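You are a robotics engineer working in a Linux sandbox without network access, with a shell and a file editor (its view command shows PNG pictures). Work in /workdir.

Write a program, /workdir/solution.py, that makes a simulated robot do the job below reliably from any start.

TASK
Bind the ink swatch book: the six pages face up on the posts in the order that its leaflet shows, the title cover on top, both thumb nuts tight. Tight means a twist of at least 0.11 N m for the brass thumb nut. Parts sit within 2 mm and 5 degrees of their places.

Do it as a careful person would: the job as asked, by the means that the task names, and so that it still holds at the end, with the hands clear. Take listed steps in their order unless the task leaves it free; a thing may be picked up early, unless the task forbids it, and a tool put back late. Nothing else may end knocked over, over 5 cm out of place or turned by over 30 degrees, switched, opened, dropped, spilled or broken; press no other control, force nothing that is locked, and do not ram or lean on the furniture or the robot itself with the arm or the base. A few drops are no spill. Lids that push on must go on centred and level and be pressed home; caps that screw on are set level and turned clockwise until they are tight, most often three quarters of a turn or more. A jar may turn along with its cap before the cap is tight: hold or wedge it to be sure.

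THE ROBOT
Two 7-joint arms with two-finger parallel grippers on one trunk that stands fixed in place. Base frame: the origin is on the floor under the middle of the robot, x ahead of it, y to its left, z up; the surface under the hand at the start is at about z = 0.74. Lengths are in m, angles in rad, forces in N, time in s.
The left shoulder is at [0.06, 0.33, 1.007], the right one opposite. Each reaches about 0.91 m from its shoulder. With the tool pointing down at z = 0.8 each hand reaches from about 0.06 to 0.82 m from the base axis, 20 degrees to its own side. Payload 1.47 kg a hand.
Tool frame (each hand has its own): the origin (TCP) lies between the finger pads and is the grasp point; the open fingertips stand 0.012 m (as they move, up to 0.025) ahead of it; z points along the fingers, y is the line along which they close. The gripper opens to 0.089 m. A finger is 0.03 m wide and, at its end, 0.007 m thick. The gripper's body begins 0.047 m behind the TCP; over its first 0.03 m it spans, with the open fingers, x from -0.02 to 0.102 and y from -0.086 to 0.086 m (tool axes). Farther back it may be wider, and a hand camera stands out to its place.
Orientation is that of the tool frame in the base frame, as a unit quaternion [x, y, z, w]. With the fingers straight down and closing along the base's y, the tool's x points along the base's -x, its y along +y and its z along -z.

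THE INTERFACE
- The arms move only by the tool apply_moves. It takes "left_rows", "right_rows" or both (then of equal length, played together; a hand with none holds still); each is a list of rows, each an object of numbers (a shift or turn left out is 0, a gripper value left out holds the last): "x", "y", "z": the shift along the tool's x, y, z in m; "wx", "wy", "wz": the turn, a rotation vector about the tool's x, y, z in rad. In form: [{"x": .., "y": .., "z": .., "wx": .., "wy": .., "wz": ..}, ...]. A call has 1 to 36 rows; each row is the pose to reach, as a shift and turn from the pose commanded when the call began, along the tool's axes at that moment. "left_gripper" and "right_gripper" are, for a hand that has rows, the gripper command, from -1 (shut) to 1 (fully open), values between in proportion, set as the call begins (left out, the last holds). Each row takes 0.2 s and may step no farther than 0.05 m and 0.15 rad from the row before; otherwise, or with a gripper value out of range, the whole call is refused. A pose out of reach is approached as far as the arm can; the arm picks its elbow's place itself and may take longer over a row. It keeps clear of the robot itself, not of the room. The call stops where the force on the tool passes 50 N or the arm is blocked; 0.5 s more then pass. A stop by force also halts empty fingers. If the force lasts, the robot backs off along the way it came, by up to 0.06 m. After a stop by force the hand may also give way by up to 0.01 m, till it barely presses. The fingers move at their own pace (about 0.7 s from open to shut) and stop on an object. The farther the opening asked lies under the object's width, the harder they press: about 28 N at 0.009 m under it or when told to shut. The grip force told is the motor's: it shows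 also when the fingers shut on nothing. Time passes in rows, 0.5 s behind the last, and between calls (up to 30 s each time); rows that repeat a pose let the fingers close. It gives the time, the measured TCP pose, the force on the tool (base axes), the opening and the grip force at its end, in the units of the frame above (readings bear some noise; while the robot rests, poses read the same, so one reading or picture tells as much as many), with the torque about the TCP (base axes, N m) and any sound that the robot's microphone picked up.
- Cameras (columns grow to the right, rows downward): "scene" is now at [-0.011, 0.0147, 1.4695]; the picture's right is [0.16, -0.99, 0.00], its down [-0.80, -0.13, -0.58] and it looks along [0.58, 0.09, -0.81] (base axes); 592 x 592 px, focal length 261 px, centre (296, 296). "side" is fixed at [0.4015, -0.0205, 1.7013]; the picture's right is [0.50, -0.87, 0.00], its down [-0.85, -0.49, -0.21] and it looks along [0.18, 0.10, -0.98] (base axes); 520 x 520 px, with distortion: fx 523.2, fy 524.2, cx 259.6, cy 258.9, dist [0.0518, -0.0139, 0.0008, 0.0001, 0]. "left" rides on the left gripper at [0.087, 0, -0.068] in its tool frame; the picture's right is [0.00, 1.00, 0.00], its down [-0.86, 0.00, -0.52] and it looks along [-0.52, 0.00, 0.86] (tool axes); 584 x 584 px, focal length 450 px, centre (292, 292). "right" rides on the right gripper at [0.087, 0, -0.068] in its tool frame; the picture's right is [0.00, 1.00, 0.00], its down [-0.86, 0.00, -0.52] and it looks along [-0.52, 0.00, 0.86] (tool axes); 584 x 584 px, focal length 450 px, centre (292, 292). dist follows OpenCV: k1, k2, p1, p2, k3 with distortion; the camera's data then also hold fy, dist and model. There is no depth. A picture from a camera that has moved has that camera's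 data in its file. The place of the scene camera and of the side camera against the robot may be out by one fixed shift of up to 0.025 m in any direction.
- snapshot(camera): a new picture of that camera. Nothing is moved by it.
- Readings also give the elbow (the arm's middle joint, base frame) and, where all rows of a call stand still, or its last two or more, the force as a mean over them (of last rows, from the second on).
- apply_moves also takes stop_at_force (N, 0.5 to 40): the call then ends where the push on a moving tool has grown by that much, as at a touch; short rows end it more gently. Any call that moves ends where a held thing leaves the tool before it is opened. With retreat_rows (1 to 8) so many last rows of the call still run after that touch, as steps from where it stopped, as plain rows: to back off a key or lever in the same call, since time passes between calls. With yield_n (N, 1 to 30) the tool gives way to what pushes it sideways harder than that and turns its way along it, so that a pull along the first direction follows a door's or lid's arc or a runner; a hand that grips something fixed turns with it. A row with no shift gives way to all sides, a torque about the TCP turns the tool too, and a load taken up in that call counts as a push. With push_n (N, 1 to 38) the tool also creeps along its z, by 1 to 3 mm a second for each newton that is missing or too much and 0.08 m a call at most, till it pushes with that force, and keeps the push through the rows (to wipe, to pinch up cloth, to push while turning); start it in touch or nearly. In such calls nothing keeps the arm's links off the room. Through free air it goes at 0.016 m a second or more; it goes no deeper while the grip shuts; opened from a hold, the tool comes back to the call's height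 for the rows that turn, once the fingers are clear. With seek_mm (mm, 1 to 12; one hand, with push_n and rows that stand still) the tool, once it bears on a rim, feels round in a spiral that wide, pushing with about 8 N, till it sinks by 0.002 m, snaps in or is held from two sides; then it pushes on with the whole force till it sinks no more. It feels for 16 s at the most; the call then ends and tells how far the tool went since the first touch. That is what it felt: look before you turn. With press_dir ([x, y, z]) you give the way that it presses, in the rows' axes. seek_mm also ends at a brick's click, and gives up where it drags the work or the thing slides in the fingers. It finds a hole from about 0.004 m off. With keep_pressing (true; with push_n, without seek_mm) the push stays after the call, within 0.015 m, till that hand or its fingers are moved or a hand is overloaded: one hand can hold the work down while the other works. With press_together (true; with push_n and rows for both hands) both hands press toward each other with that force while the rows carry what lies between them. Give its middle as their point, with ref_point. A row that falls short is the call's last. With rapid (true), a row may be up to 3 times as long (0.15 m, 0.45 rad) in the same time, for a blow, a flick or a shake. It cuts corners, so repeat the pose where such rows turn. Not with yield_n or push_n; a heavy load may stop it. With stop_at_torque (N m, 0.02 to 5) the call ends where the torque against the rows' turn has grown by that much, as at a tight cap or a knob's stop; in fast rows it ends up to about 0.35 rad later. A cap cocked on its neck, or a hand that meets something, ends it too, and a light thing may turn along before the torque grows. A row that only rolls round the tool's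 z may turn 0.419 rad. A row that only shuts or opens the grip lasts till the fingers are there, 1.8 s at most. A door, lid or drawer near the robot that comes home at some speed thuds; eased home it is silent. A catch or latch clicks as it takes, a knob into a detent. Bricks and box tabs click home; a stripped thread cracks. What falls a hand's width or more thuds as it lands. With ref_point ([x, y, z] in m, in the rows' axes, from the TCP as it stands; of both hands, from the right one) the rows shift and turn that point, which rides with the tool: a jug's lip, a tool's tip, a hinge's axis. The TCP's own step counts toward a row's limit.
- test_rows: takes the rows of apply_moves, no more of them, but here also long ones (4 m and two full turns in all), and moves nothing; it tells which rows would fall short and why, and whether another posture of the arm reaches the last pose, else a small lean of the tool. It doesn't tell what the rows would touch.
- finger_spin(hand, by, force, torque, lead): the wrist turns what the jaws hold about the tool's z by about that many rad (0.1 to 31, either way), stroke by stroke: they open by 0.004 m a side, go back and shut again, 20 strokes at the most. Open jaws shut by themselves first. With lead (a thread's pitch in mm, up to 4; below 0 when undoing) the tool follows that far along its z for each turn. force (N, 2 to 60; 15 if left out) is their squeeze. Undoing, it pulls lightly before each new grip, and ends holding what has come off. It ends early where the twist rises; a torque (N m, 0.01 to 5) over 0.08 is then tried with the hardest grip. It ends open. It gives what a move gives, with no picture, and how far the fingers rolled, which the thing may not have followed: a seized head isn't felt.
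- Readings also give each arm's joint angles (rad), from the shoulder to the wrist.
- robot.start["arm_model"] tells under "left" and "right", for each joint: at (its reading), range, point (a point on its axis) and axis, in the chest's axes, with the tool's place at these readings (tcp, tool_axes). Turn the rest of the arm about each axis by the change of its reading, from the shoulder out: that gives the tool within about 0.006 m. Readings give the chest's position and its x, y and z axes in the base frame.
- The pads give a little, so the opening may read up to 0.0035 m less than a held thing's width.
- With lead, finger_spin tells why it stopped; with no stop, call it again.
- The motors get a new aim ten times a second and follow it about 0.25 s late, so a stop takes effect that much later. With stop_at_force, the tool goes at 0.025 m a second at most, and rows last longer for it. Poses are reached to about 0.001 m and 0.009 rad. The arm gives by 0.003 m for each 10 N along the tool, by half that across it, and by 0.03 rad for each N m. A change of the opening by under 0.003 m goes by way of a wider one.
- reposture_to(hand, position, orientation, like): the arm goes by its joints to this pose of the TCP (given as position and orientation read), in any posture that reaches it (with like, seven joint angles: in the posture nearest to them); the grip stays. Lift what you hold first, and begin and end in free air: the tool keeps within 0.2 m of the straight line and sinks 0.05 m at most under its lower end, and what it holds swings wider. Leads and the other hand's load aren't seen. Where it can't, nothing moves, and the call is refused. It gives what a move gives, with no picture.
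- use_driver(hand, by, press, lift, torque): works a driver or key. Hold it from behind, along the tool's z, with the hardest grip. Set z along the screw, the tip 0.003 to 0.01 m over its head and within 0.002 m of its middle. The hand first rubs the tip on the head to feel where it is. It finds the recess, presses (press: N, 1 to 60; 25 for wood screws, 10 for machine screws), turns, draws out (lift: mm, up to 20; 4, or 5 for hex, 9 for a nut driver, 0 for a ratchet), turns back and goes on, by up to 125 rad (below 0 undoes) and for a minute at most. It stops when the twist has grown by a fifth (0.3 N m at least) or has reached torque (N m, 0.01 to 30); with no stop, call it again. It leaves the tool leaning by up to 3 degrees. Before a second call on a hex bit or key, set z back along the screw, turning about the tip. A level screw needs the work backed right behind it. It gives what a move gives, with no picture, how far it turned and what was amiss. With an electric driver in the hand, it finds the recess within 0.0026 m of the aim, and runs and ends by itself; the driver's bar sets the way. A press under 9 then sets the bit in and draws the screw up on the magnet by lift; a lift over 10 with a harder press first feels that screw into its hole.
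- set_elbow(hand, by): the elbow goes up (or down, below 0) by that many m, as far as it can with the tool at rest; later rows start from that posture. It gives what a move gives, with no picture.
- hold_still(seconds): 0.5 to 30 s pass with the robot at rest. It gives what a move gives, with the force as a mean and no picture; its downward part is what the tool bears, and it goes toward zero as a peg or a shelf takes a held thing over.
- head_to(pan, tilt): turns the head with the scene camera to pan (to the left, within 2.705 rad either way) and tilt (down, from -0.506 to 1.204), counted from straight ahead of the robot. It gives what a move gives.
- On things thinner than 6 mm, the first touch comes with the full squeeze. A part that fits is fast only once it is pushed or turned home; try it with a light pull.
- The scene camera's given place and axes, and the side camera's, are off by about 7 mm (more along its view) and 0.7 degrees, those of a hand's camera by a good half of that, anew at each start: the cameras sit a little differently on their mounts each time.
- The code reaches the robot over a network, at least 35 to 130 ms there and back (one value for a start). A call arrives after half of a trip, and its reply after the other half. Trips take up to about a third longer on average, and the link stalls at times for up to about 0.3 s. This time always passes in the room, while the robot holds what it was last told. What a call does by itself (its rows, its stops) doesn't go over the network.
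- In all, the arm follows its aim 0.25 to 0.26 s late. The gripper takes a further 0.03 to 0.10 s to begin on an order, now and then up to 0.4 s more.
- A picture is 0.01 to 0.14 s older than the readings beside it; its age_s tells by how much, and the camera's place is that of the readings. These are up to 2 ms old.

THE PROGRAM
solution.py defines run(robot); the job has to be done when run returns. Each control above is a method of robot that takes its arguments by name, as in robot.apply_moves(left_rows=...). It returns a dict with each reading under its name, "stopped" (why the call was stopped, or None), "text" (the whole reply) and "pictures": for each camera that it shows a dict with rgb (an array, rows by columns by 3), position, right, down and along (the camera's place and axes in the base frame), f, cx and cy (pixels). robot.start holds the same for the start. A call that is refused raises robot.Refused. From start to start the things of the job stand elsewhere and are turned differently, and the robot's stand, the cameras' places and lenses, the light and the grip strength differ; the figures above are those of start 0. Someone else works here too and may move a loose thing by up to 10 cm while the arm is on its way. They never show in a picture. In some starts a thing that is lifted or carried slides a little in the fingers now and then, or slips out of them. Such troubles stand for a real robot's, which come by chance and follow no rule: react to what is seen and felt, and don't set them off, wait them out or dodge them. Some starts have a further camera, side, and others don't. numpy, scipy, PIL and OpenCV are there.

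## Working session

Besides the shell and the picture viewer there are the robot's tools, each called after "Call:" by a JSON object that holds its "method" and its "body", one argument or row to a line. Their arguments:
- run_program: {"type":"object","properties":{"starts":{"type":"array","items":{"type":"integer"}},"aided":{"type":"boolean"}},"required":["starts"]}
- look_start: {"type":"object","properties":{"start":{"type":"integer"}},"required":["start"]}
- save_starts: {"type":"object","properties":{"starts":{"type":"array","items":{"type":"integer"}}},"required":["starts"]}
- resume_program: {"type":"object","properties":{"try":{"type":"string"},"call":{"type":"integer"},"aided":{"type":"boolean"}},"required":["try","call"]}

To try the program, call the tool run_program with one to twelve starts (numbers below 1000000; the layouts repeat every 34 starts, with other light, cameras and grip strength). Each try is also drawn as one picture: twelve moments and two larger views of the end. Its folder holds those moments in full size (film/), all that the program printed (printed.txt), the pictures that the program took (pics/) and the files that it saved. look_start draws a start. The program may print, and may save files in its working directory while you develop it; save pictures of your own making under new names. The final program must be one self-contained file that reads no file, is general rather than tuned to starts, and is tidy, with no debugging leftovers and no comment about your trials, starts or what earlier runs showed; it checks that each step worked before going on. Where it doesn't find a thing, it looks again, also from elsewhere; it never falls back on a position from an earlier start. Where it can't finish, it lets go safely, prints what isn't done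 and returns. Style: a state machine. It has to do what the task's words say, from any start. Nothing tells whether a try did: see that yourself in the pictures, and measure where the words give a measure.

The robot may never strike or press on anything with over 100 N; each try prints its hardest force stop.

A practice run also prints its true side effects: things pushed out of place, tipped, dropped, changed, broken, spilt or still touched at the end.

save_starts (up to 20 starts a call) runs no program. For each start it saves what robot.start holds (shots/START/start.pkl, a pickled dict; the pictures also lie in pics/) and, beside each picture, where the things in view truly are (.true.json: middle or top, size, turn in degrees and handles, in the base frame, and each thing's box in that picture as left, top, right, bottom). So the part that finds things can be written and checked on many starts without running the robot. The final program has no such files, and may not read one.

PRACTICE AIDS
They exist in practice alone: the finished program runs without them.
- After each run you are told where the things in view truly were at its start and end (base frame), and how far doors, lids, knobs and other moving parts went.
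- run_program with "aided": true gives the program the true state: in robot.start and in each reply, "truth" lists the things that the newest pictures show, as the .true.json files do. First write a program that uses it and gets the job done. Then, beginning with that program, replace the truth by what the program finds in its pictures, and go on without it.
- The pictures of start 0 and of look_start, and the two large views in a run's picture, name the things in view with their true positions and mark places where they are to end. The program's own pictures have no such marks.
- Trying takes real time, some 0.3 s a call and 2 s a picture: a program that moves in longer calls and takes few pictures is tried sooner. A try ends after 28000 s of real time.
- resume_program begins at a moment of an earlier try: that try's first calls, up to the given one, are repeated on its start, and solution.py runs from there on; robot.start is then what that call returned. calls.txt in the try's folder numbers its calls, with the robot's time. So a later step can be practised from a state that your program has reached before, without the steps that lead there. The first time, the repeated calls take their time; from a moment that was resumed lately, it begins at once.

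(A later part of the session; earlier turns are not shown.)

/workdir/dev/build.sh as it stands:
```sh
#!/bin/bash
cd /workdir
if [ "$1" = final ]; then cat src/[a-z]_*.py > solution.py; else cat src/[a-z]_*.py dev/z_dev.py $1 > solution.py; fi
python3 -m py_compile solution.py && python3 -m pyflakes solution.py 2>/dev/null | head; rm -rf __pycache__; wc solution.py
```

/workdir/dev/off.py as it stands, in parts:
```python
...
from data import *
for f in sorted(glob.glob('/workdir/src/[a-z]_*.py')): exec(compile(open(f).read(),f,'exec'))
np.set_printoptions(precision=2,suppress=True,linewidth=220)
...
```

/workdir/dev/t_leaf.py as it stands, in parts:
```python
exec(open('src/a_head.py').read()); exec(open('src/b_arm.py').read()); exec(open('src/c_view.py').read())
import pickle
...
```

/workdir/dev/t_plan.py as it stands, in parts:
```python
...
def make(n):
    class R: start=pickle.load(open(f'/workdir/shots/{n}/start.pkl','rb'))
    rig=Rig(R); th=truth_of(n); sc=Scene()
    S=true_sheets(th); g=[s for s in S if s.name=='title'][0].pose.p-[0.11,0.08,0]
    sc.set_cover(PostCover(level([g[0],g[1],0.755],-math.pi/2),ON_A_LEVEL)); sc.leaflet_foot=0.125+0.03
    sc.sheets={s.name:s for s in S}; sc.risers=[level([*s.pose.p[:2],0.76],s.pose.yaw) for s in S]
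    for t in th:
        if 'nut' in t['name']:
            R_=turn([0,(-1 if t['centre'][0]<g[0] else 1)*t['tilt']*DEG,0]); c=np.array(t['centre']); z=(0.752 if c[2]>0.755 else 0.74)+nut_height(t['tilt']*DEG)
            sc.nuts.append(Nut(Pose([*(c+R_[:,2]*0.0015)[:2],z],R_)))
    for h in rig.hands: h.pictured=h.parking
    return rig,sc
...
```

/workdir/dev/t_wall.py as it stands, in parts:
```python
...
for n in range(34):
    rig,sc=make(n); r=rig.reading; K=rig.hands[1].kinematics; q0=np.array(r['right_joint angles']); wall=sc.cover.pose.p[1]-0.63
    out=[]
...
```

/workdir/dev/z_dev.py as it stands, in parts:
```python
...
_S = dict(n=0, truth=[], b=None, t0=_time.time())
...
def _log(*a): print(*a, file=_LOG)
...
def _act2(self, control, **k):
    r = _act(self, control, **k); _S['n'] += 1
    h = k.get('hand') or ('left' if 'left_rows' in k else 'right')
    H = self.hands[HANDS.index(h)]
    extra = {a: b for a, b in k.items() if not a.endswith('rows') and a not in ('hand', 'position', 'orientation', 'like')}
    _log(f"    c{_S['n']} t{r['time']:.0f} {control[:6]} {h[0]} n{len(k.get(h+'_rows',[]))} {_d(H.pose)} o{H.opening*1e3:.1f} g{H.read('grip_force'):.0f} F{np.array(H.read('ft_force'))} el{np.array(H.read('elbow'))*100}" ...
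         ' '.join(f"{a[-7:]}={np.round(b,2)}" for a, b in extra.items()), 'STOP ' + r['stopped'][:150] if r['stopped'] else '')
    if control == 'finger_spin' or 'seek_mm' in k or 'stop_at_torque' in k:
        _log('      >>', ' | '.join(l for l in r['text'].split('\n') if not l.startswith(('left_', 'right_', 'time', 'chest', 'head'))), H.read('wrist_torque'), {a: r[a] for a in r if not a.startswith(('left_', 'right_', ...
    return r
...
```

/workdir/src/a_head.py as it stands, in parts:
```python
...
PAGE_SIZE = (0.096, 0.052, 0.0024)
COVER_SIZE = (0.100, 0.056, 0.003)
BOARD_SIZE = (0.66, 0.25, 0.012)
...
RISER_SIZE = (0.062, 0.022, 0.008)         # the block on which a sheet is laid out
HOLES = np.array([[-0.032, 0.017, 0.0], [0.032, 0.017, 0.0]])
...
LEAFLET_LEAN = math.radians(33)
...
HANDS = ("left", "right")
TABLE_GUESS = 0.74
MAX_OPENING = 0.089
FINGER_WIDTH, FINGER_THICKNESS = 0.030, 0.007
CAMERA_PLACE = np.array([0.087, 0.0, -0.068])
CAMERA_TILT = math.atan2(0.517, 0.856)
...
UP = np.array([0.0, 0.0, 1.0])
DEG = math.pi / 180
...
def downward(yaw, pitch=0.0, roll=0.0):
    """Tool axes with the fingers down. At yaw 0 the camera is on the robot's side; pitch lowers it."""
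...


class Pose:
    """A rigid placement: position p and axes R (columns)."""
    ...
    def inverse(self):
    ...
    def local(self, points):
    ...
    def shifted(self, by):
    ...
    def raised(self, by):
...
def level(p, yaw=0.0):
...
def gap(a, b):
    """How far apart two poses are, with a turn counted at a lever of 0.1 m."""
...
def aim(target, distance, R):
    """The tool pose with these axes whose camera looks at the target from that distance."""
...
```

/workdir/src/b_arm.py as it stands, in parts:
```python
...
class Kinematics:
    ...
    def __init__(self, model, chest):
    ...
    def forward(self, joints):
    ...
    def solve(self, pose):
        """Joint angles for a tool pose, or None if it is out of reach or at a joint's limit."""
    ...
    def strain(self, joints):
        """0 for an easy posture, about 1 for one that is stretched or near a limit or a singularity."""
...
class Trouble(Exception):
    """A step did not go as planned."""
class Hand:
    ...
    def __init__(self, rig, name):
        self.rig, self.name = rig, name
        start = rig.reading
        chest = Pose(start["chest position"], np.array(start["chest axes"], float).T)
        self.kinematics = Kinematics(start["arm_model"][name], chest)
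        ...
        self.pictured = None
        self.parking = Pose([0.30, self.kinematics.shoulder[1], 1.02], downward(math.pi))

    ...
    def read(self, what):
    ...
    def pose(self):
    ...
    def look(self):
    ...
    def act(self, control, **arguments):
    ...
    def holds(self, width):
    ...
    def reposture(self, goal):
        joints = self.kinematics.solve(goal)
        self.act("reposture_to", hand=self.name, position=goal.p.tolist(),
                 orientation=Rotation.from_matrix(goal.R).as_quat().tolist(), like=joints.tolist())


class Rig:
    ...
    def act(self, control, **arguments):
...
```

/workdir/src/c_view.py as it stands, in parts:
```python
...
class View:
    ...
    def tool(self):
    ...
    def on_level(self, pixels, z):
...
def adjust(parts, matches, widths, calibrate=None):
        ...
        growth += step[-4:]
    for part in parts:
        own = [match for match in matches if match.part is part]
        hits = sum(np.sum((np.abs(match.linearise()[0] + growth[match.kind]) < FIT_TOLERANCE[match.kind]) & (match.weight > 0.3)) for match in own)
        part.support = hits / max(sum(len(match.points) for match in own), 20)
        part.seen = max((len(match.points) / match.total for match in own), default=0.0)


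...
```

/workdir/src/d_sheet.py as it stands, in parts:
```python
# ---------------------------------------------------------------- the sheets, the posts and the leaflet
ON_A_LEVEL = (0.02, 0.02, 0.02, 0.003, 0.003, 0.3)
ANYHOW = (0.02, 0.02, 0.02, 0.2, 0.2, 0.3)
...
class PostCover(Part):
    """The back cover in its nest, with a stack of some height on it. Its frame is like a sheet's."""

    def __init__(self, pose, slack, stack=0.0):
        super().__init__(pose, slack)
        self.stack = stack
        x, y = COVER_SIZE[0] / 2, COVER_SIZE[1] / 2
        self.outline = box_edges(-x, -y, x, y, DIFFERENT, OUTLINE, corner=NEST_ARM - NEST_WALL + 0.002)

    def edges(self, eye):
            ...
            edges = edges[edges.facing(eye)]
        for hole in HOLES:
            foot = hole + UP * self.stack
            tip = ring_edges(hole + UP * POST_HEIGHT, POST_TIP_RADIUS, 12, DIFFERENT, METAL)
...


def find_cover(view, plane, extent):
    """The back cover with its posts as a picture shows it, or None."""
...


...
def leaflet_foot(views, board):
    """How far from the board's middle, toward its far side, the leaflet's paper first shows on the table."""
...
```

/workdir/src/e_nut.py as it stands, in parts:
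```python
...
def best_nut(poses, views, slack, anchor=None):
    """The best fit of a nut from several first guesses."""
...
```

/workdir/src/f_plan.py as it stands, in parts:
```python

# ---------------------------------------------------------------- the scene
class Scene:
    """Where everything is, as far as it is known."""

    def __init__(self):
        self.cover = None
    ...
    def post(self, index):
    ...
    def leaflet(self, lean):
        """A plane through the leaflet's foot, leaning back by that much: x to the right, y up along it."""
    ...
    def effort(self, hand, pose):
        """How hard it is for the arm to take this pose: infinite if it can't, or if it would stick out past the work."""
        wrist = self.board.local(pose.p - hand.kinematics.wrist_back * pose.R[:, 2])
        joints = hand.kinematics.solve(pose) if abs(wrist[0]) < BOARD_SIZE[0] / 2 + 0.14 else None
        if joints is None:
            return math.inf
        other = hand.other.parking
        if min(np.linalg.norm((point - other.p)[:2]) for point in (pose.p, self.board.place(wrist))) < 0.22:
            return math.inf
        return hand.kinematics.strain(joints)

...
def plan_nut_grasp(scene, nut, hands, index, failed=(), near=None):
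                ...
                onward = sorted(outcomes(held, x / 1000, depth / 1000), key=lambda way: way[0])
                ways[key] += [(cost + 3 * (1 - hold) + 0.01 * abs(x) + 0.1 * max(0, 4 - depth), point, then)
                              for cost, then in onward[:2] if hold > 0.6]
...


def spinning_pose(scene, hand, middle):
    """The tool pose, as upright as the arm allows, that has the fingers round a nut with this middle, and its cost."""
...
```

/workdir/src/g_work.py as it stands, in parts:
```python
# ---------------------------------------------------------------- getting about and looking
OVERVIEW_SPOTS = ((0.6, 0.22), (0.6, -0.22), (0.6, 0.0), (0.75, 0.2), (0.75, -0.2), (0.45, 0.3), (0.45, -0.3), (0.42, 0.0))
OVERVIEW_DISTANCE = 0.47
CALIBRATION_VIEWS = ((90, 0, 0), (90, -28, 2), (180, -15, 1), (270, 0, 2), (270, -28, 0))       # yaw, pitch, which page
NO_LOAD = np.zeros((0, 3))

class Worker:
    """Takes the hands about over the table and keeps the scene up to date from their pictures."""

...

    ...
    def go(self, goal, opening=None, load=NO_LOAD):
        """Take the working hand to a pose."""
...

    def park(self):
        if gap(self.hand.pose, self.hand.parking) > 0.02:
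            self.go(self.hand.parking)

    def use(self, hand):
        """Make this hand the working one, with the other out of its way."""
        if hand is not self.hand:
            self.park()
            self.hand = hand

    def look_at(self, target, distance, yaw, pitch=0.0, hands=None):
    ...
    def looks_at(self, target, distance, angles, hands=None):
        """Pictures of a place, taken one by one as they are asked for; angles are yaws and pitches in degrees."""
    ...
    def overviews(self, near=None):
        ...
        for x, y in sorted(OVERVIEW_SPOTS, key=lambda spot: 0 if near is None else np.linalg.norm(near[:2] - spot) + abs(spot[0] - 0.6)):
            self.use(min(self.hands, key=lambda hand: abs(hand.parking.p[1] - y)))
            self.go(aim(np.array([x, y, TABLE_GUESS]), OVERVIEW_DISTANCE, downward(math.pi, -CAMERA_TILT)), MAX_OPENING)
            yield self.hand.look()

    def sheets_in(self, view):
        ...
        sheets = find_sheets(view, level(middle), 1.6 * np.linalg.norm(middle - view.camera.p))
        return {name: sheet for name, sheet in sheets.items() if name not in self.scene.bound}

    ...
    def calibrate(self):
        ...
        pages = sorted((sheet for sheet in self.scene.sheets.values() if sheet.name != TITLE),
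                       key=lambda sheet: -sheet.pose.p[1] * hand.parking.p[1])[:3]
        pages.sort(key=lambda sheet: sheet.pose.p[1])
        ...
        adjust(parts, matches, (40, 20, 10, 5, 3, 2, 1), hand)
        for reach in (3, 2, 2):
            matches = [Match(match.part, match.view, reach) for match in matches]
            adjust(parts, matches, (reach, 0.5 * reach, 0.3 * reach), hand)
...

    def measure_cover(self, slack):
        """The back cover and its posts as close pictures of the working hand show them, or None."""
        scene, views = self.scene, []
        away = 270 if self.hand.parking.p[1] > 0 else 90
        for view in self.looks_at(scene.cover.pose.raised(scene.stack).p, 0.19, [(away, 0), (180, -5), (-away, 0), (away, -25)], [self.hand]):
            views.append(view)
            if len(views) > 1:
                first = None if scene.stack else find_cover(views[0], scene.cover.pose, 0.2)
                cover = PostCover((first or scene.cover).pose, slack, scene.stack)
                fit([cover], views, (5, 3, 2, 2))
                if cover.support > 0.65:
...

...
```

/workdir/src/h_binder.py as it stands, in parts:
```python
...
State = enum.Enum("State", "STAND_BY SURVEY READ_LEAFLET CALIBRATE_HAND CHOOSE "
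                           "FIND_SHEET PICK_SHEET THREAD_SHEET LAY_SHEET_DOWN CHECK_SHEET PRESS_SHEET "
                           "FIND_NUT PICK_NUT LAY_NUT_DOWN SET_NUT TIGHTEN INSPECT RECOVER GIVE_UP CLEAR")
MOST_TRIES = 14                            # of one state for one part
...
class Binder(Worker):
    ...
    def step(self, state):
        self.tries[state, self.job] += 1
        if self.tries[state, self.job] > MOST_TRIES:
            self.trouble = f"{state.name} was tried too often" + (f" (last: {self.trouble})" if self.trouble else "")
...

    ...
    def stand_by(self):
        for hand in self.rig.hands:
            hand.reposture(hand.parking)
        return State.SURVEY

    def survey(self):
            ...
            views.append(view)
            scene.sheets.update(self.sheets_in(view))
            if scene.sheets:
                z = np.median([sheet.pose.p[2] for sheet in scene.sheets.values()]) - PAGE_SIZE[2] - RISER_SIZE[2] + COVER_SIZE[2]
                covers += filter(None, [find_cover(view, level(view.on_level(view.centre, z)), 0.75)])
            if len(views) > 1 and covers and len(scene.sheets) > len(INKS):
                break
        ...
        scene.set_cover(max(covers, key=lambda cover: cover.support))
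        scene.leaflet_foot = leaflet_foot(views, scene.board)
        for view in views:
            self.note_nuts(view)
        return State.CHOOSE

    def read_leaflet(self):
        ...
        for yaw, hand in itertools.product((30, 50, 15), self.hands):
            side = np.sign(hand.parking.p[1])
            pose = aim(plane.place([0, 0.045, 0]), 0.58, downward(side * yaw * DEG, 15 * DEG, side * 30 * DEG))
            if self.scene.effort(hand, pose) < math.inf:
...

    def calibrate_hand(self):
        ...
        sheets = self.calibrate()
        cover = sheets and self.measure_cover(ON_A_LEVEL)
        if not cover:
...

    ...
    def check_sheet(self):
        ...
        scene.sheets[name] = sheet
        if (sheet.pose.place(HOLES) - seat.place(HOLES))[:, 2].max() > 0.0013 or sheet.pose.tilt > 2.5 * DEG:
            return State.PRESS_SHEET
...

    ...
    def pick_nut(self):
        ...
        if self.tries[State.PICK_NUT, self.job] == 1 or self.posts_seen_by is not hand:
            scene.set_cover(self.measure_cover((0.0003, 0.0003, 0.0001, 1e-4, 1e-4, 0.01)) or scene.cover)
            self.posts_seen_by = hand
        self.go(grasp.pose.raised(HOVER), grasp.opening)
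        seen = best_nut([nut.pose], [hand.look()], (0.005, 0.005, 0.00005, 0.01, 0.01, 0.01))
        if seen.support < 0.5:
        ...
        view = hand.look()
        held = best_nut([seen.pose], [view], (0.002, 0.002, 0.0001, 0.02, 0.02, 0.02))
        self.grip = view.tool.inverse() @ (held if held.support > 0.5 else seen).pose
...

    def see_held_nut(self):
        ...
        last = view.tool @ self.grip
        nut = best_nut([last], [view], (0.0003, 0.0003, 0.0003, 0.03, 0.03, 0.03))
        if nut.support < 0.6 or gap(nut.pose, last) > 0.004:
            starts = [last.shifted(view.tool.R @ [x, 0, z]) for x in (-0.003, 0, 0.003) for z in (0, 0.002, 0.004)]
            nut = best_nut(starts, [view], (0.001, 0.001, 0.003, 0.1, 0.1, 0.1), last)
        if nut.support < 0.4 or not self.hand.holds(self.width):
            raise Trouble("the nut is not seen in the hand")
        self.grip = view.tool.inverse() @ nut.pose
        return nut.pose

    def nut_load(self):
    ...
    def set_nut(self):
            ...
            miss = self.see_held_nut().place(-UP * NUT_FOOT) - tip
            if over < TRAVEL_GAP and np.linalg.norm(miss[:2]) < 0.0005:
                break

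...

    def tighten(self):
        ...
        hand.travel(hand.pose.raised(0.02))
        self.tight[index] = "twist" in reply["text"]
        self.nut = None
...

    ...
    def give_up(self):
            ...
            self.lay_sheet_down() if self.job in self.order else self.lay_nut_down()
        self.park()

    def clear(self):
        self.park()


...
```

```bash
cd /workdir; python3 - <<'E'
def sub(f,a,b,n=1):
    p='/workdir/src/'+f; s=open(p).read()
    assert s.count(a)>=1,(f,a); open(p,'w').write(s.replace(a,b))
sub('b_arm.py',"self.parking = Pose([0.30, self.kinematics.shoulder[1], 1.02], downward(math.pi))",
 "self.side = np.sign(self.kinematics.shoulder[1])\n        self.parking = Pose(PARKING * [1, self.side, 1], downward(math.pi))")
sub('a_head.py',"TABLE_GUESS = 0.74\n","TABLE_GUESS = 0.74\nPARKING = np.array([0.56, 0.30, 0.97])     # for the left hand; far enough out for the upper arm to lean forward\n")
sub('b_arm.py','''        self.act("reposture_to", hand=self.name, position=goal.p.tolist(),
                 orientation=Rotation.from_matrix(goal.R).as_quat().tolist(), like=joints.tolist())''',
'''        stopped = self.act("reposture_to", hand=self.name, position=goal.p.tolist(),
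                           orientation=Rotation.from_matrix(goal.R).as_quat().tolist(), like=joints.tolist())["stopped"]
        if stopped:
            raise Trouble(stopped)''')
sub('f_plan.py','''        joints = hand.kinematics.solve(pose) if abs(wrist[0]) < BOARD_SIZE[0] / 2 + 0.14 else None
        if joints is None:
            return math.inf
''','''        joints = hand.kinematics.solve(pose) if abs(wrist[0]) < ELBOW_ROOM else None
        if joints is None:
            return math.inf
        shoulder, elbow = np.abs(self.board.local(hand.kinematics.forward(joints)[1][[0, 3]])[:, 0])
        lean_back = max(0.0, -joints[1])
        if elbow + 0.2 * lean_back > max(shoulder, ELBOW_ROOM):
            return math.inf
''')
sub('f_plan.py',"return hand.kinematics.strain(joints)","return hand.kinematics.strain(joints) + 2 * lean_back")
sub('f_plan.py',"# ---------------------------------------------------------------- the scene\n","# ---------------------------------------------------------------- the scene\nELBOW_ROOM = BOARD_SIZE[0] / 2 + 0.11      # how far to the side of the board's middle a wrist or an elbow may go\n\n\n")
sub('g_work.py',"OVERVIEW_SPOTS = ((0.6, 0.22), (0.6, -0.22), (0.6, 0.0), (0.75, 0.2), (0.75, -0.2), (0.45, 0.3), (0.45, -0.3), (0.42, 0.0))\nOVERVIEW_DISTANCE = 0.47\n",
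"OVERVIEW_SPOTS = ((0.6, 0.2), (0.6, -0.2), (0.6, 0.0), (0.72, 0.3), (0.72, -0.3), (0.5, 0.3), (0.5, -0.3), (0.5, 0.0))\n")
sub('g_work.py','''class Worker:''','''def overview_pose(x, y):
    """The tool pose for a picture of this spot from high above, with the wrist well ahead of the shoulder."""
    return aim(np.array([x, y, TABLE_GUESS]), 0.47, downward(math.pi, np.interp(x, [0.5, 0.6, 0.72], [-8, -18, -33]) * DEG))


class Worker:''')
sub('g_work.py','''            self.use(min(self.hands, key=lambda hand: abs(hand.parking.p[1] - y)))
            self.go(aim(np.array([x, y, TABLE_GUESS]), OVERVIEW_DISTANCE, downward(math.pi, -CAMERA_TILT)), MAX_OPENING)
            yield self.hand.look()
''','''            hand, pose = min(self.hands, key=lambda hand: abs(hand.parking.p[1] - y)), overview_pose(x, y)
            if gap(hand.pose, pose) < 0.01:
                yield hand.look()
            elif self.scene.cover is None or self.scene.effort(hand, pose) < math.inf:
                self.use(hand)
                self.go(pose, MAX_OPENING)
                yield hand.look()
''')
sub('g_work.py','''    def park(self):
        if gap(self.hand.pose, self.hand.parking) > 0.02:
            self.go(self.hand.parking)

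    def use(self, hand):
        """Make this hand the working one, with the other out of its way."""
        if hand is not self.hand:
            self.park()
            self.hand = hand
''','''    def park(self, hand):
        if gap(hand.pose, hand.parking) > 0.02:
            self.hand = hand
            self.go(hand.parking)

    def use(self, hand):
        """Make this hand the working one, with the other out of its way."""
        self.park(hand.other)
        self.hand = hand
''')
sub('g_work.py',"return {name: sheet for name, sheet in sheets.items() if name not in self.scene.bound}",
 "return {name: sheet for name, sheet in sheets.items() if name not in self.scene.bound and abs(sheet.pose.p[2] - z) < 0.045}")
sub('g_work.py',"key=lambda sheet: -sheet.pose.p[1] * hand.parking.p[1])","key=lambda sheet: -sheet.pose.p[1] * hand.side)")
sub('g_work.py',"away = 270 if self.hand.parking.p[1] > 0 else 90","away = 180 + 90 * self.hand.side")
sub('g_work.py','''        for reach in (3, 2, 2):
            matches =''','''        for part in parts:
            if part.pose.tilt < 3 * DEG:
                part.anchor, part.slack = level(part.pose.p, part.pose.yaw), np.array(ON_A_LEVEL)
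        for reach in (3, 2, 2):
            matches =''')
sub('d_sheet.py',"ON_A_LEVEL = (0.02, 0.02, 0.02, 0.003, 0.003, 0.3)","ON_A_LEVEL = (0.02, 0.02, 0.02, 0.0005, 0.0005, 0.3)")
sub('g_work.py','''    def measure_cover(self, slack):
        """The back cover and its posts as close pictures of the working hand show them, or None."""''',
'''    def measure_cover(self, guess, slack):
        """The back cover and its posts as close pictures of the working hand show them near a guessed pose, or None."""''')
sub('g_work.py',"self.looks_at(scene.cover.pose.raised(scene.stack).p, 0.19, [(away","self.looks_at(guess.raised(scene.stack).p, 0.19, [(away")
sub('g_work.py','''                first = None if scene.stack else find_cover(views[0], scene.cover.pose, 0.2)
                cover = PostCover((first or scene.cover).pose, slack, scene.stack)
''','''                first = None if scene.stack else find_cover(views[0], guess, 0.2) or find_cover(view, guess, 0.2)
                cover = PostCover(first.pose if first else guess, slack, scene.stack, [nut is None for nut in scene.on_post])
''')
sub('d_sheet.py','''    def __init__(self, pose, slack, stack=0.0):
        super().__init__(pose, slack)
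        self.stack = stack
''','''    def __init__(self, pose, slack, stack=0.0, bare=(True, True)):
        super().__init__(pose, slack)
        self.stack, self.holes = stack, HOLES[list(bare)]
''')
sub('d_sheet.py',"        for hole in HOLES:\n            foot","        for hole in self.holes:\n            foot")
sub('d_sheet.py','''def find_cover(view''','''def cover_level(sheets):
    """How high the back cover's face is, judged by sheets of which most lie on risers."""
    return np.median([sheet.pose.p[2] - sheet.size[2] for sheet in sheets.values()]) - RISER_SIZE[2] + COVER_SIZE[2]


def find_cover(view''')
sub('h_binder.py','''        for hand in self.rig.hands:
            hand.reposture(hand.parking)''','''        for hand, spot in zip(self.rig.hands, OVERVIEW_SPOTS):
            hand.reposture(overview_pose(*spot))''')
sub('h_binder.py','''            scene.sheets.update(self.sheets_in(view))
            if scene.sheets:
                z = np.median([sheet.pose.p[2] for sheet in scene.sheets.values()]) - PAGE_SIZE[2] - RISER_SIZE[2] + COVER_SIZE[2]
                covers += filter(None, [find_cover(view, level(view.on_level(view.centre, z)), 0.75)])
''','''            sheets = self.sheets_in(view)
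            scene.sheets.update(sheets)
            if sheets:
                covers += filter(None, [find_cover(view, level(view.on_level(view.centre, cover_level(sheets))), 0.75)])
''')
sub('h_binder.py','''        scene.leaflet_foot = leaflet_foot(views, scene.board)
''','''        scene.leaflet_foot = leaflet_foot(views, scene.board)
        for hand in self.hands:
            hand.parking.p[1] = scene.board.p[1] + hand.side * (BOARD_SIZE[0] / 2 + 0.05)
''')
sub('h_binder.py',"            side = np.sign(hand.parking.p[1])\n","")
sub('h_binder.py',"downward(side * yaw * DEG, 15 * DEG, side * 30 * DEG)","downward(hand.side * yaw * DEG, 15 * DEG, hand.side * 30 * DEG)")
sub('h_binder.py',"cover = sheets and self.measure_cover(ON_A_LEVEL)","cover = sheets and self.measure_cover(level([*scene.cover.pose.p[:2], cover_level(sheets)], scene.cover.pose.yaw), ON_A_LEVEL)")
sub('h_binder.py',"self.measure_cover((0.0003,","self.measure_cover(scene.cover.pose, (0.0003,")
sub('h_binder.py',"> 0.0013 or sheet","> 0.0022 or sheet")
sub('h_binder.py',"if self.tries[state, self.job] > MOST_TRIES:","if self.tries[state, self.job] > MOST_TRIES * (3 if state in (State.CHOOSE, State.RECOVER) else 1):")
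sub('h_binder.py','''        nut = best_nut([last], [view], (0.0003, 0.0003, 0.0003, 0.03, 0.03, 0.03))
        if nut.support < 0.6 or gap(nut.pose, last) > 0.004:
            starts = [last.shifted(view.tool.R @ [x, 0, z]) for x in (-0.003, 0, 0.003) for z in (0, 0.002, 0.004)]
            nut = best_nut(starts, [view], (0.001, 0.001, 0.003, 0.1, 0.1, 0.1), last)
        if nut.support < 0.4 or not self.hand.holds(self.width):
            raise Trouble("the nut is not seen in the hand")
        self.grip = view.tool.inverse() @ nut.pose
        return nut.pose
''','''        nut = best_nut([last], [view], (0.0002, 0.0002, 0.0002, 0.002, 0.002, 0.002))
        if nut.support < 0.55 or np.linalg.norm(nut.pose.p - last.p) > 0.0008:
            starts = [last.shifted(view.tool.R[:, 0] * x - UP * z) for x in (-0.003, 0, 0.003) for z in (0, 0.002, 0.004)]
            nut = best_nut(starts, [view], (0.0002, 0.0002, 0.002, 0.02, 0.02, 0.02), last)
            self.grip = view.tool.inverse() @ nut.pose
        if nut.support < 0.4 or not self.hand.holds(self.width):
            self.grip = view.tool.inverse() @ last
            raise Trouble("the nut is not seen in the hand")
        return view.tool @ self.grip
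''')
sub('h_binder.py',"held = best_nut([seen.pose], [view], (0.002, 0.002, 0.0001, 0.02, 0.02, 0.02))","held = best_nut([seen.pose], [view], (0.002, 0.002, 0.00003, 0.002, 0.002, 0.002))")
sub('h_binder.py',"(0.005, 0.005, 0.00005, 0.01, 0.01, 0.01))","(0.005, 0.005, 0.00003, 0.002, 0.002, 0.002))")
sub('h_binder.py',"np.linalg.norm(miss[:2]) < 0.0005","np.linalg.norm(miss[:2]) < 0.0007")
sub('h_binder.py','''        self.park()

    def clear(self):
        self.park()
''','''        self.clear()

    def clear(self):
        for hand in self.hands:
            self.park(hand)
''')
sub('h_binder.py','self.tight[index] = "twist" in reply["text"]','self.tight[index] = "torque" in (reply["stopped"] or "")')
E
python3 - <<'E'
p='/workdir/dev/z_dev.py'; s=open(p).read()
s=s.replace(""", H.read('wrist_torque'), {a: r[a] for a in r if not a.startswith(('left_', 'right_', 'time', 'chest', 'head','text','pictures','truth','arm_'))})""",""", H.read('wrist_torque'))
    for l in r['text'].split('\\n'):
        if 'leant' in l or ('hardest press' in l and l != _S.get('press')):
            _log('      LEAN', l); _S['press'] = l if 'hardest' in l else _S.get('press')
        if 'sound' in l or 'heard' in l: _log('      SOUND', l)""")
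s=s.replace("""el{np.array(H.read('elbow'))*100}\"""","""el{np.array(H.read('elbow'))*100} q{np.array(H.read('joint angles'))[:3]}\"""")
open(p,'w').write(s)
E
cat > dev/sum.py <<'E'
import sys,glob,re
# one line per run: states with counts, troubles
for d in sorted(glob.glob(f'/workdir/runs/{sys.argv[1]}*'),key=lambda d:int(d.split('start')[1])):
    L=open(d+'/log.txt').read().split('\n'); n=int(d.split('start')[1])
    st=[l.split() for l in L if re.match('[A-Z]',l)]
    short=dict(PICK_SHEET='P',THREAD_SHEET='T',CHECK_SHEET='c',FIND_SHEET='F',RECOVER='!',PRESS_SHEET='press',LAY_SHEET_DOWN='lay',FIND_NUT='N',PICK_NUT='p',SET_NUT='s',LAY_NUT_DOWN='l',TIGHTEN='t',CHOOSE=' ',CALIBRATE_HAND='C',READ_LEAFLET='R',SURVEY='S',STAND_BY='',INSPECT='I',CLEAR='.')
    print(n,f'L{n%34}',''.join(short.get(s[0],' '+' '.join(s[:3])) for s in st))
    if len(sys.argv)>2:
      for i,l in enumerate(L):
        if '!!' in l or 'LEAN' in l or 'SOUND' in l or 'Error' in l or 'seek' in l: print('     ',i+1,l.strip()[:170])
E
dev/build.sh; cd dev; sed -i 's/    for h in rig.hands: h.pictured=h.parking/    for h in rig.hands: h.parking.p[1]=g[1]+0.38*h.side; h.pictured=h.parking/' t_plan.py; python3 t_plan.py 5 7 17 18 23 25 26 28 29 12 21 31 10 30 | cut -c1-250; python3 - <<'E'
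from t_plan import *
for n in (5,7,17,29,12):
    rig,sc=make(n); print(n,[ '%.1f'%sc.effort(min(rig.hands,key=lambda h:abs(h.parking.p[1]-y)),overview_pose(x,y)) for x,y in OVERVIEW_SPOTS],[['%.1f'%sc.effort(h,aim((sc.leaflet(LEAFLET_LEAN)@Pose([0,.225,0])).p,0.58,downward(h.side*y*DEG,15*DEG,h.side*30*DEG))) for y in (30,50,15)] for h in rig.hands],[['%.1f'%spinning_pose(sc,h,sc.post(i))[0] for i in (0,1)] for h in rig.hands])
E
```

```text
 1944 11185 96572 solution.py
5 [ 0.6  -0.08] bla:r y-177 p-0 s0>y90 p-0 | pur:l y178 p-0 s0>y90 p-0 | blu:r y178 p-0 s0>y-90 p-0 | tea:l y-179 p-0 s0>y90 p-0 | gre:l y-178 p-0 s0>y-90 p-0 | red:r y177 p-0 s0>y90 p-0 | tit:l y87 p-20 s3>y90 p-20 0.1s
7 [0.7  0.02] bla:r y-177 p10 s-0>y90 p10 | pur:l y178 p-10 s0>y90 p-10 | blu:r y178 p-10 s12>y-90 p-10 | tea:l y-179 p-10 s0>y90 p-10 | gre:l y-178 p10 s0>y-90 p10 | red:l y177 p-20 s4>y90 p-20 | tit:l y109 p-40 s7>y112 p-40 1.3s
      nut [555.  84. 747.] t0 l y180 p-5 [-4.   0.  20.3] post y180 p-5 [0.72 0.05 0.81] cost 0.01 left 0 2.9s
      nut [ 601.04 -287.    749.49] t40 r y180 p-50 [-12.    0.   20.3] post y180 p-10 [ 0.73 -0.01  0.81] cost 0.01 left 0 1.5s
17 [0.55 0.12] bla:r y-177 p-0 s0>y90 p-0 | pur:l y178 p-0 s0>y90 p-0 | blu:r y178 p-0 s0>y-90 p-0 | tea:l y-179 p-0 s0>y90 p-0 | gre:l y-178 p-0 s0>y-90 p-0 | red:l y177 p-0 s0>y90 p-0 | tit:l y-93 p-0 s0>y-90 p-0 0.0s
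18 [0.6  0.07] bla:r y-177 p-0 s0>y90 p-0 | pur:l y178 p-0 s0>y90 p-0 | blu:r y178 p-0 s0>y-90 p-0 | tea:l y-179 p-0 s0>y90 p-0 | gre:l y-178 p-0 s0>y-90 p-0 | red:l y177 p-0 s0>y90 p-0 | tit:l y-93 p-0 s0>y-90 p-0 0.0s
      nut [ 486. -199.  744.] t180 r y135 p-70 [-13.    0.   23.3] rest y90 p15 [ 0.45 -0.19  0.77] cost 0.00 left 95 8.9s
      nut [ 455. -170.  750.] t90 r y90 p-70 [-10.    0.   23.8] post y120 p20 [0.63 0.09 0.81] cost 0.09 left 0 1.6s
23 [0.65 0.07] bla:r y-177 p10 s-0>y90 p10 | pur:l y178 p-0 s0>y90 p-0 | blu:r y178 p-10 s-0>y-90 p-10 | tea:l y-179 p-0 s0>y90 p-0 | gre:l y-178 p-0 s0>y-90 p-0 | red:l y177 p-0 s0>y90 p-0 | tit:l y87 p-20 s3>y90 p-20 0.3s
      nut [ 537. -196.  744.] t180 r y135 p-70 [-13.   -0.   23.3] rest y90 p15 [ 0.51 -0.19  0.77] cost 0.00 left 95 8.3s
      nut [ 505. -170.  750.] t90 r y-90 p10 [-10.    0.   21.3] rest y120 p-70 [ 0.5  -0.16  0.76] cost 0.21 left 10 1.7s
      nut [ 505. -170.  747.] t0 r y135 p-15 [-12.    0.   20.3] post y-165 p-15 [0.67 0.1  0.81] cost 0.03 left 0 5.8s
25 [0.55 0.12] bla:r y-177 p-0 s0>y90 p-0 | pur:l y178 p-0 s0>y90 p-0 | blu:r y178 p-0 s0>y-90 p-0 | tea:l y-179 p-0 s0>y90 p-0 | gre:l y-178 p-0 s0>y-90 p-0 | red:l y177 p-0 s0>y90 p-0 | tit:l y-93 p-0 s0>y-90 p-0 0.0s
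26 [ 0.55 -0.03] bla:r y-177 p-0 s0>y90 p-0 | pur:l y178 p-0 s0>y90 p-0 | blu:r y178 p-0 s0>y-90 p-0 | tea:l y-179 p-0 s0>y90 p-0 | gre:l y-178 p-0 s0>y-90 p-0 | red:l y-3 p-0 s0>y-90 p-0 | tit:l y-93 p-0 s0>y-90 p-0 0.0s
      nut [ 438. -376.  744.] t180 r y75 p-65 [-13.    0.   23.3] rest y60 p15 [ 0.6  -0.2   0.78] cost 0.00 left 100 7.7s
      nut [ 605. -180.  762.] t90 r y-120 p10 [-10.    0.   21.3] rest y-90 p-70 [ 0.6  -0.2   0.78] cost 0.05 left 10 1.5s
28 [ 0.55 -0.03] bla:r y-177 p-0 s0>y90 p-0 | pur:l y178 p-0 s0>y90 p-0 | blu:r y178 p-0 s0>y-90 p-0 | tea:l y-179 p-0 s0>y90 p-0 | gre:l y-178 p-0 s0>y-90 p-0 | red:l y-3 p-0 s0>y-90 p-0 | tit:l y-93 p-0 s0>y-90 p-0 0.0s
      nut [ 435. -115.  744.] t180 l y-150 p-70 [-13.    0.   23.3] rest y30 p15 [0.59 0.11 0.78] cost 0.00 left 95 7.1s
      nut [605. 120. 762.] t90 l y-150 p10 [-10.    0.   21.3] rest y90 p-70 [0.6  0.14 0.78] cost 0.04 left 10 1.6s
29 [0.7  0.07] bla:r y-177 p10 s-0>y90 p10 r-4 | pur:l y178 p-0 s0>y90 p-0 | blu:r y178 p-20 s-4>y-90 p-20 | tea:l y-179 p-0 s0>y90 p-0 | gre:l y-178 p-0 s0>y-90 p-0 | red:l y177 p-10 s0>y90 p-10 | tit:l y109 p-40 s7>y112 p-40 4.5s
      nut [ 780. -165.  759.] t0 r y180 p-25 [-12.    0.   20.3] post y-165 p-25 [0.72 0.1  0.81] cost 0.04 left 0 4.8s
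      nut [ 618. -227.  759.] t0 r y150 p-15 [-12.    0.   20.3] post y-165 p-15 [0.72 0.04 0.81] cost 0.03 left 0 4.2s
12 [ 0.55 -0.03] bla:r y-177 p-0 s0>y90 p-0 | pur:l y178 p-0 s0>y90 p-0 | blu:r y178 p-0 s0>y-90 p-0 | tea:l y-179 p-0 s0>y90 p-0 | gre:l y-178 p-0 s0>y-90 p-0 | red:l y-3 p-0 s0>y-90 p-0 | tit:l y-93 p-0 s0>y-90 p-0 0.0s
      nut [ 451.5 -273.   750. ] t90 r y-0 p15 [-10.    0.   23.3] rest y120 p-70 [ 0.6  -0.16  0.78] cost 0.04 left 5 2.6s
21 [0.6  0.07] bla:r y-177 p-0 s0>y90 p-0 | pur:l y178 p-0 s0>y90 p-0 | blu:r y178 p-0 s0>y-90 p-0 | tea:l y-179 p-0 s0>y90 p-0 | gre:l y-178 p-0 s0>y-90 p-0 | red:l y177 p-0 s0>y90 p-0 | tit:l y-93 p-0 s0>y-90 p-0 0.0s
      nut [497.5 111.  750. ] t90 r y180 p-70 [-7.   0.  23.3] post y135 p20 [0.63 0.03 0.81] cost 0.07 left 0 1.6s
31 [0.55 0.07] bla:r y-177 p-0 s0>y90 p-0 | pur:l y178 p-0 s0>y90 p-0 | blu:r y178 p-0 s0>y-90 p-0 | tea:l y-179 p-0 s0>y90 p-0 | gre:l y-178 p-0 s0>y-90 p-0 | red:l y177 p-0 s0>y90 p-0 | tit:l y-93 p-0 s0>y-90 p-0 0.0s
      nut [452.5 -18.  750. ] t90 r y-0 p10 [-10.    0.   21.3] rest y120 p-70 [ 0.6  -0.16  0.78] cost 0.03 left 10 1.7s
10 [0.6  0.07] bla:r y-177 p-0 s0>y90 p-0 | pur:l y178 p-0 s0>y90 p-0 | blu:r y178 p-0 s0>y-90 p-0 | tea:l y-179 p-0 s0>y90 p-0 | gre:l y-178 p-0 s0>y-90 p-0 | red:l y177 p-0 s0>y90 p-0 | tit:l y-93 p-0 s0>y-90 p-0 0.0s
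      nut [769.96 -30.   749.49] t40 r y180 p-25 [-10.    0.   21.3] rest y120 p-65 [ 0.67 -0.16  0.78] cost 0.00 left 0 2.3s
30 [0.6  0.07] bla:r y-177 p-0 s0>y90 p-0 | pur:l y178 p-0 s0>y90 p-0 | blu:r y178 p-0 s0>y-90 p-0 | tea:l y-179 p-0 s0>y90 p-0 | gre:l y-178 p-0 s0>y-90 p-0 | red:l y177 p-0 s0>y90 p-0 | tit:l y-93 p-0 s0>y-90 p-0 0.0s
      nut [741.  20. 759.] t0 l y180 p-15 [-12.    0.   20.3] post y180 p-15 [0.62 0.1  0.81] cost 0.02 left 0 3.2s
      nut [772. 139. 747.] t0 l y-165 p-40 [-12.   -0.   21.3] post y-165 p-40 [0.61 0.04 0.81] cost 0.06 left 0 4.9s
5 ['0.0', '0.0', '0.0', '0.0', '0.0', '0.0', '0.0', '0.0'] [['0.0', 'inf', '0.1'], ['0.4', '0.0', 'inf']] [['0.0', '0.5'], ['0.0', '0.0']]
7 ['0.0', '0.0', '0.0', '0.0', '0.0', '0.0', '0.0', '0.0'] [['0.0', 'inf', '0.3'], ['0.0', 'inf', '0.2']] [['0.6', '5.8'], ['9.8', '3.0']]
17 ['0.0', '0.0', '0.0', '0.0', '0.0', '0.0', '0.0', '0.0'] [['0.8', '0.3', 'inf'], ['0.0', 'inf', 'inf']] [['0.0', '0.0'], ['0.0', '0.0']]
29 ['0.0', '0.0', '0.0', '0.0', '0.0', '0.0', '0.0', '0.0'] [['0.0', '0.3', 'inf'], ['0.1', 'inf', '0.1']] [['0.0', '0.9'], ['inf', '8.0']]
12 ['0.0', '0.0', '0.0', '0.0', '0.0', '0.0', '0.0', '0.0'] [['0.3', '0.0', '0.6'], ['0.5', '0.0', '0.8']] [['0.0', '0.0'], ['0.0', '0.0']]
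```

```bash
cd /workdir; sed -i 's/3 \* (1 - hold) + 0.01 \* abs(x) + 0.1/3 * (1 - hold) + 0.01 * abs(x) + 0.08 * max(0, abs(x) - 8) + 0.1/' src/f_plan.py; dev/build.sh; df -h /workdir | tail -1; du -sh runs/011_start0
```

```text
 1944 11192 96600 solution.py
/dev/vda        252G  2.5G   79G   3% /
78M	runs/011_start0
```

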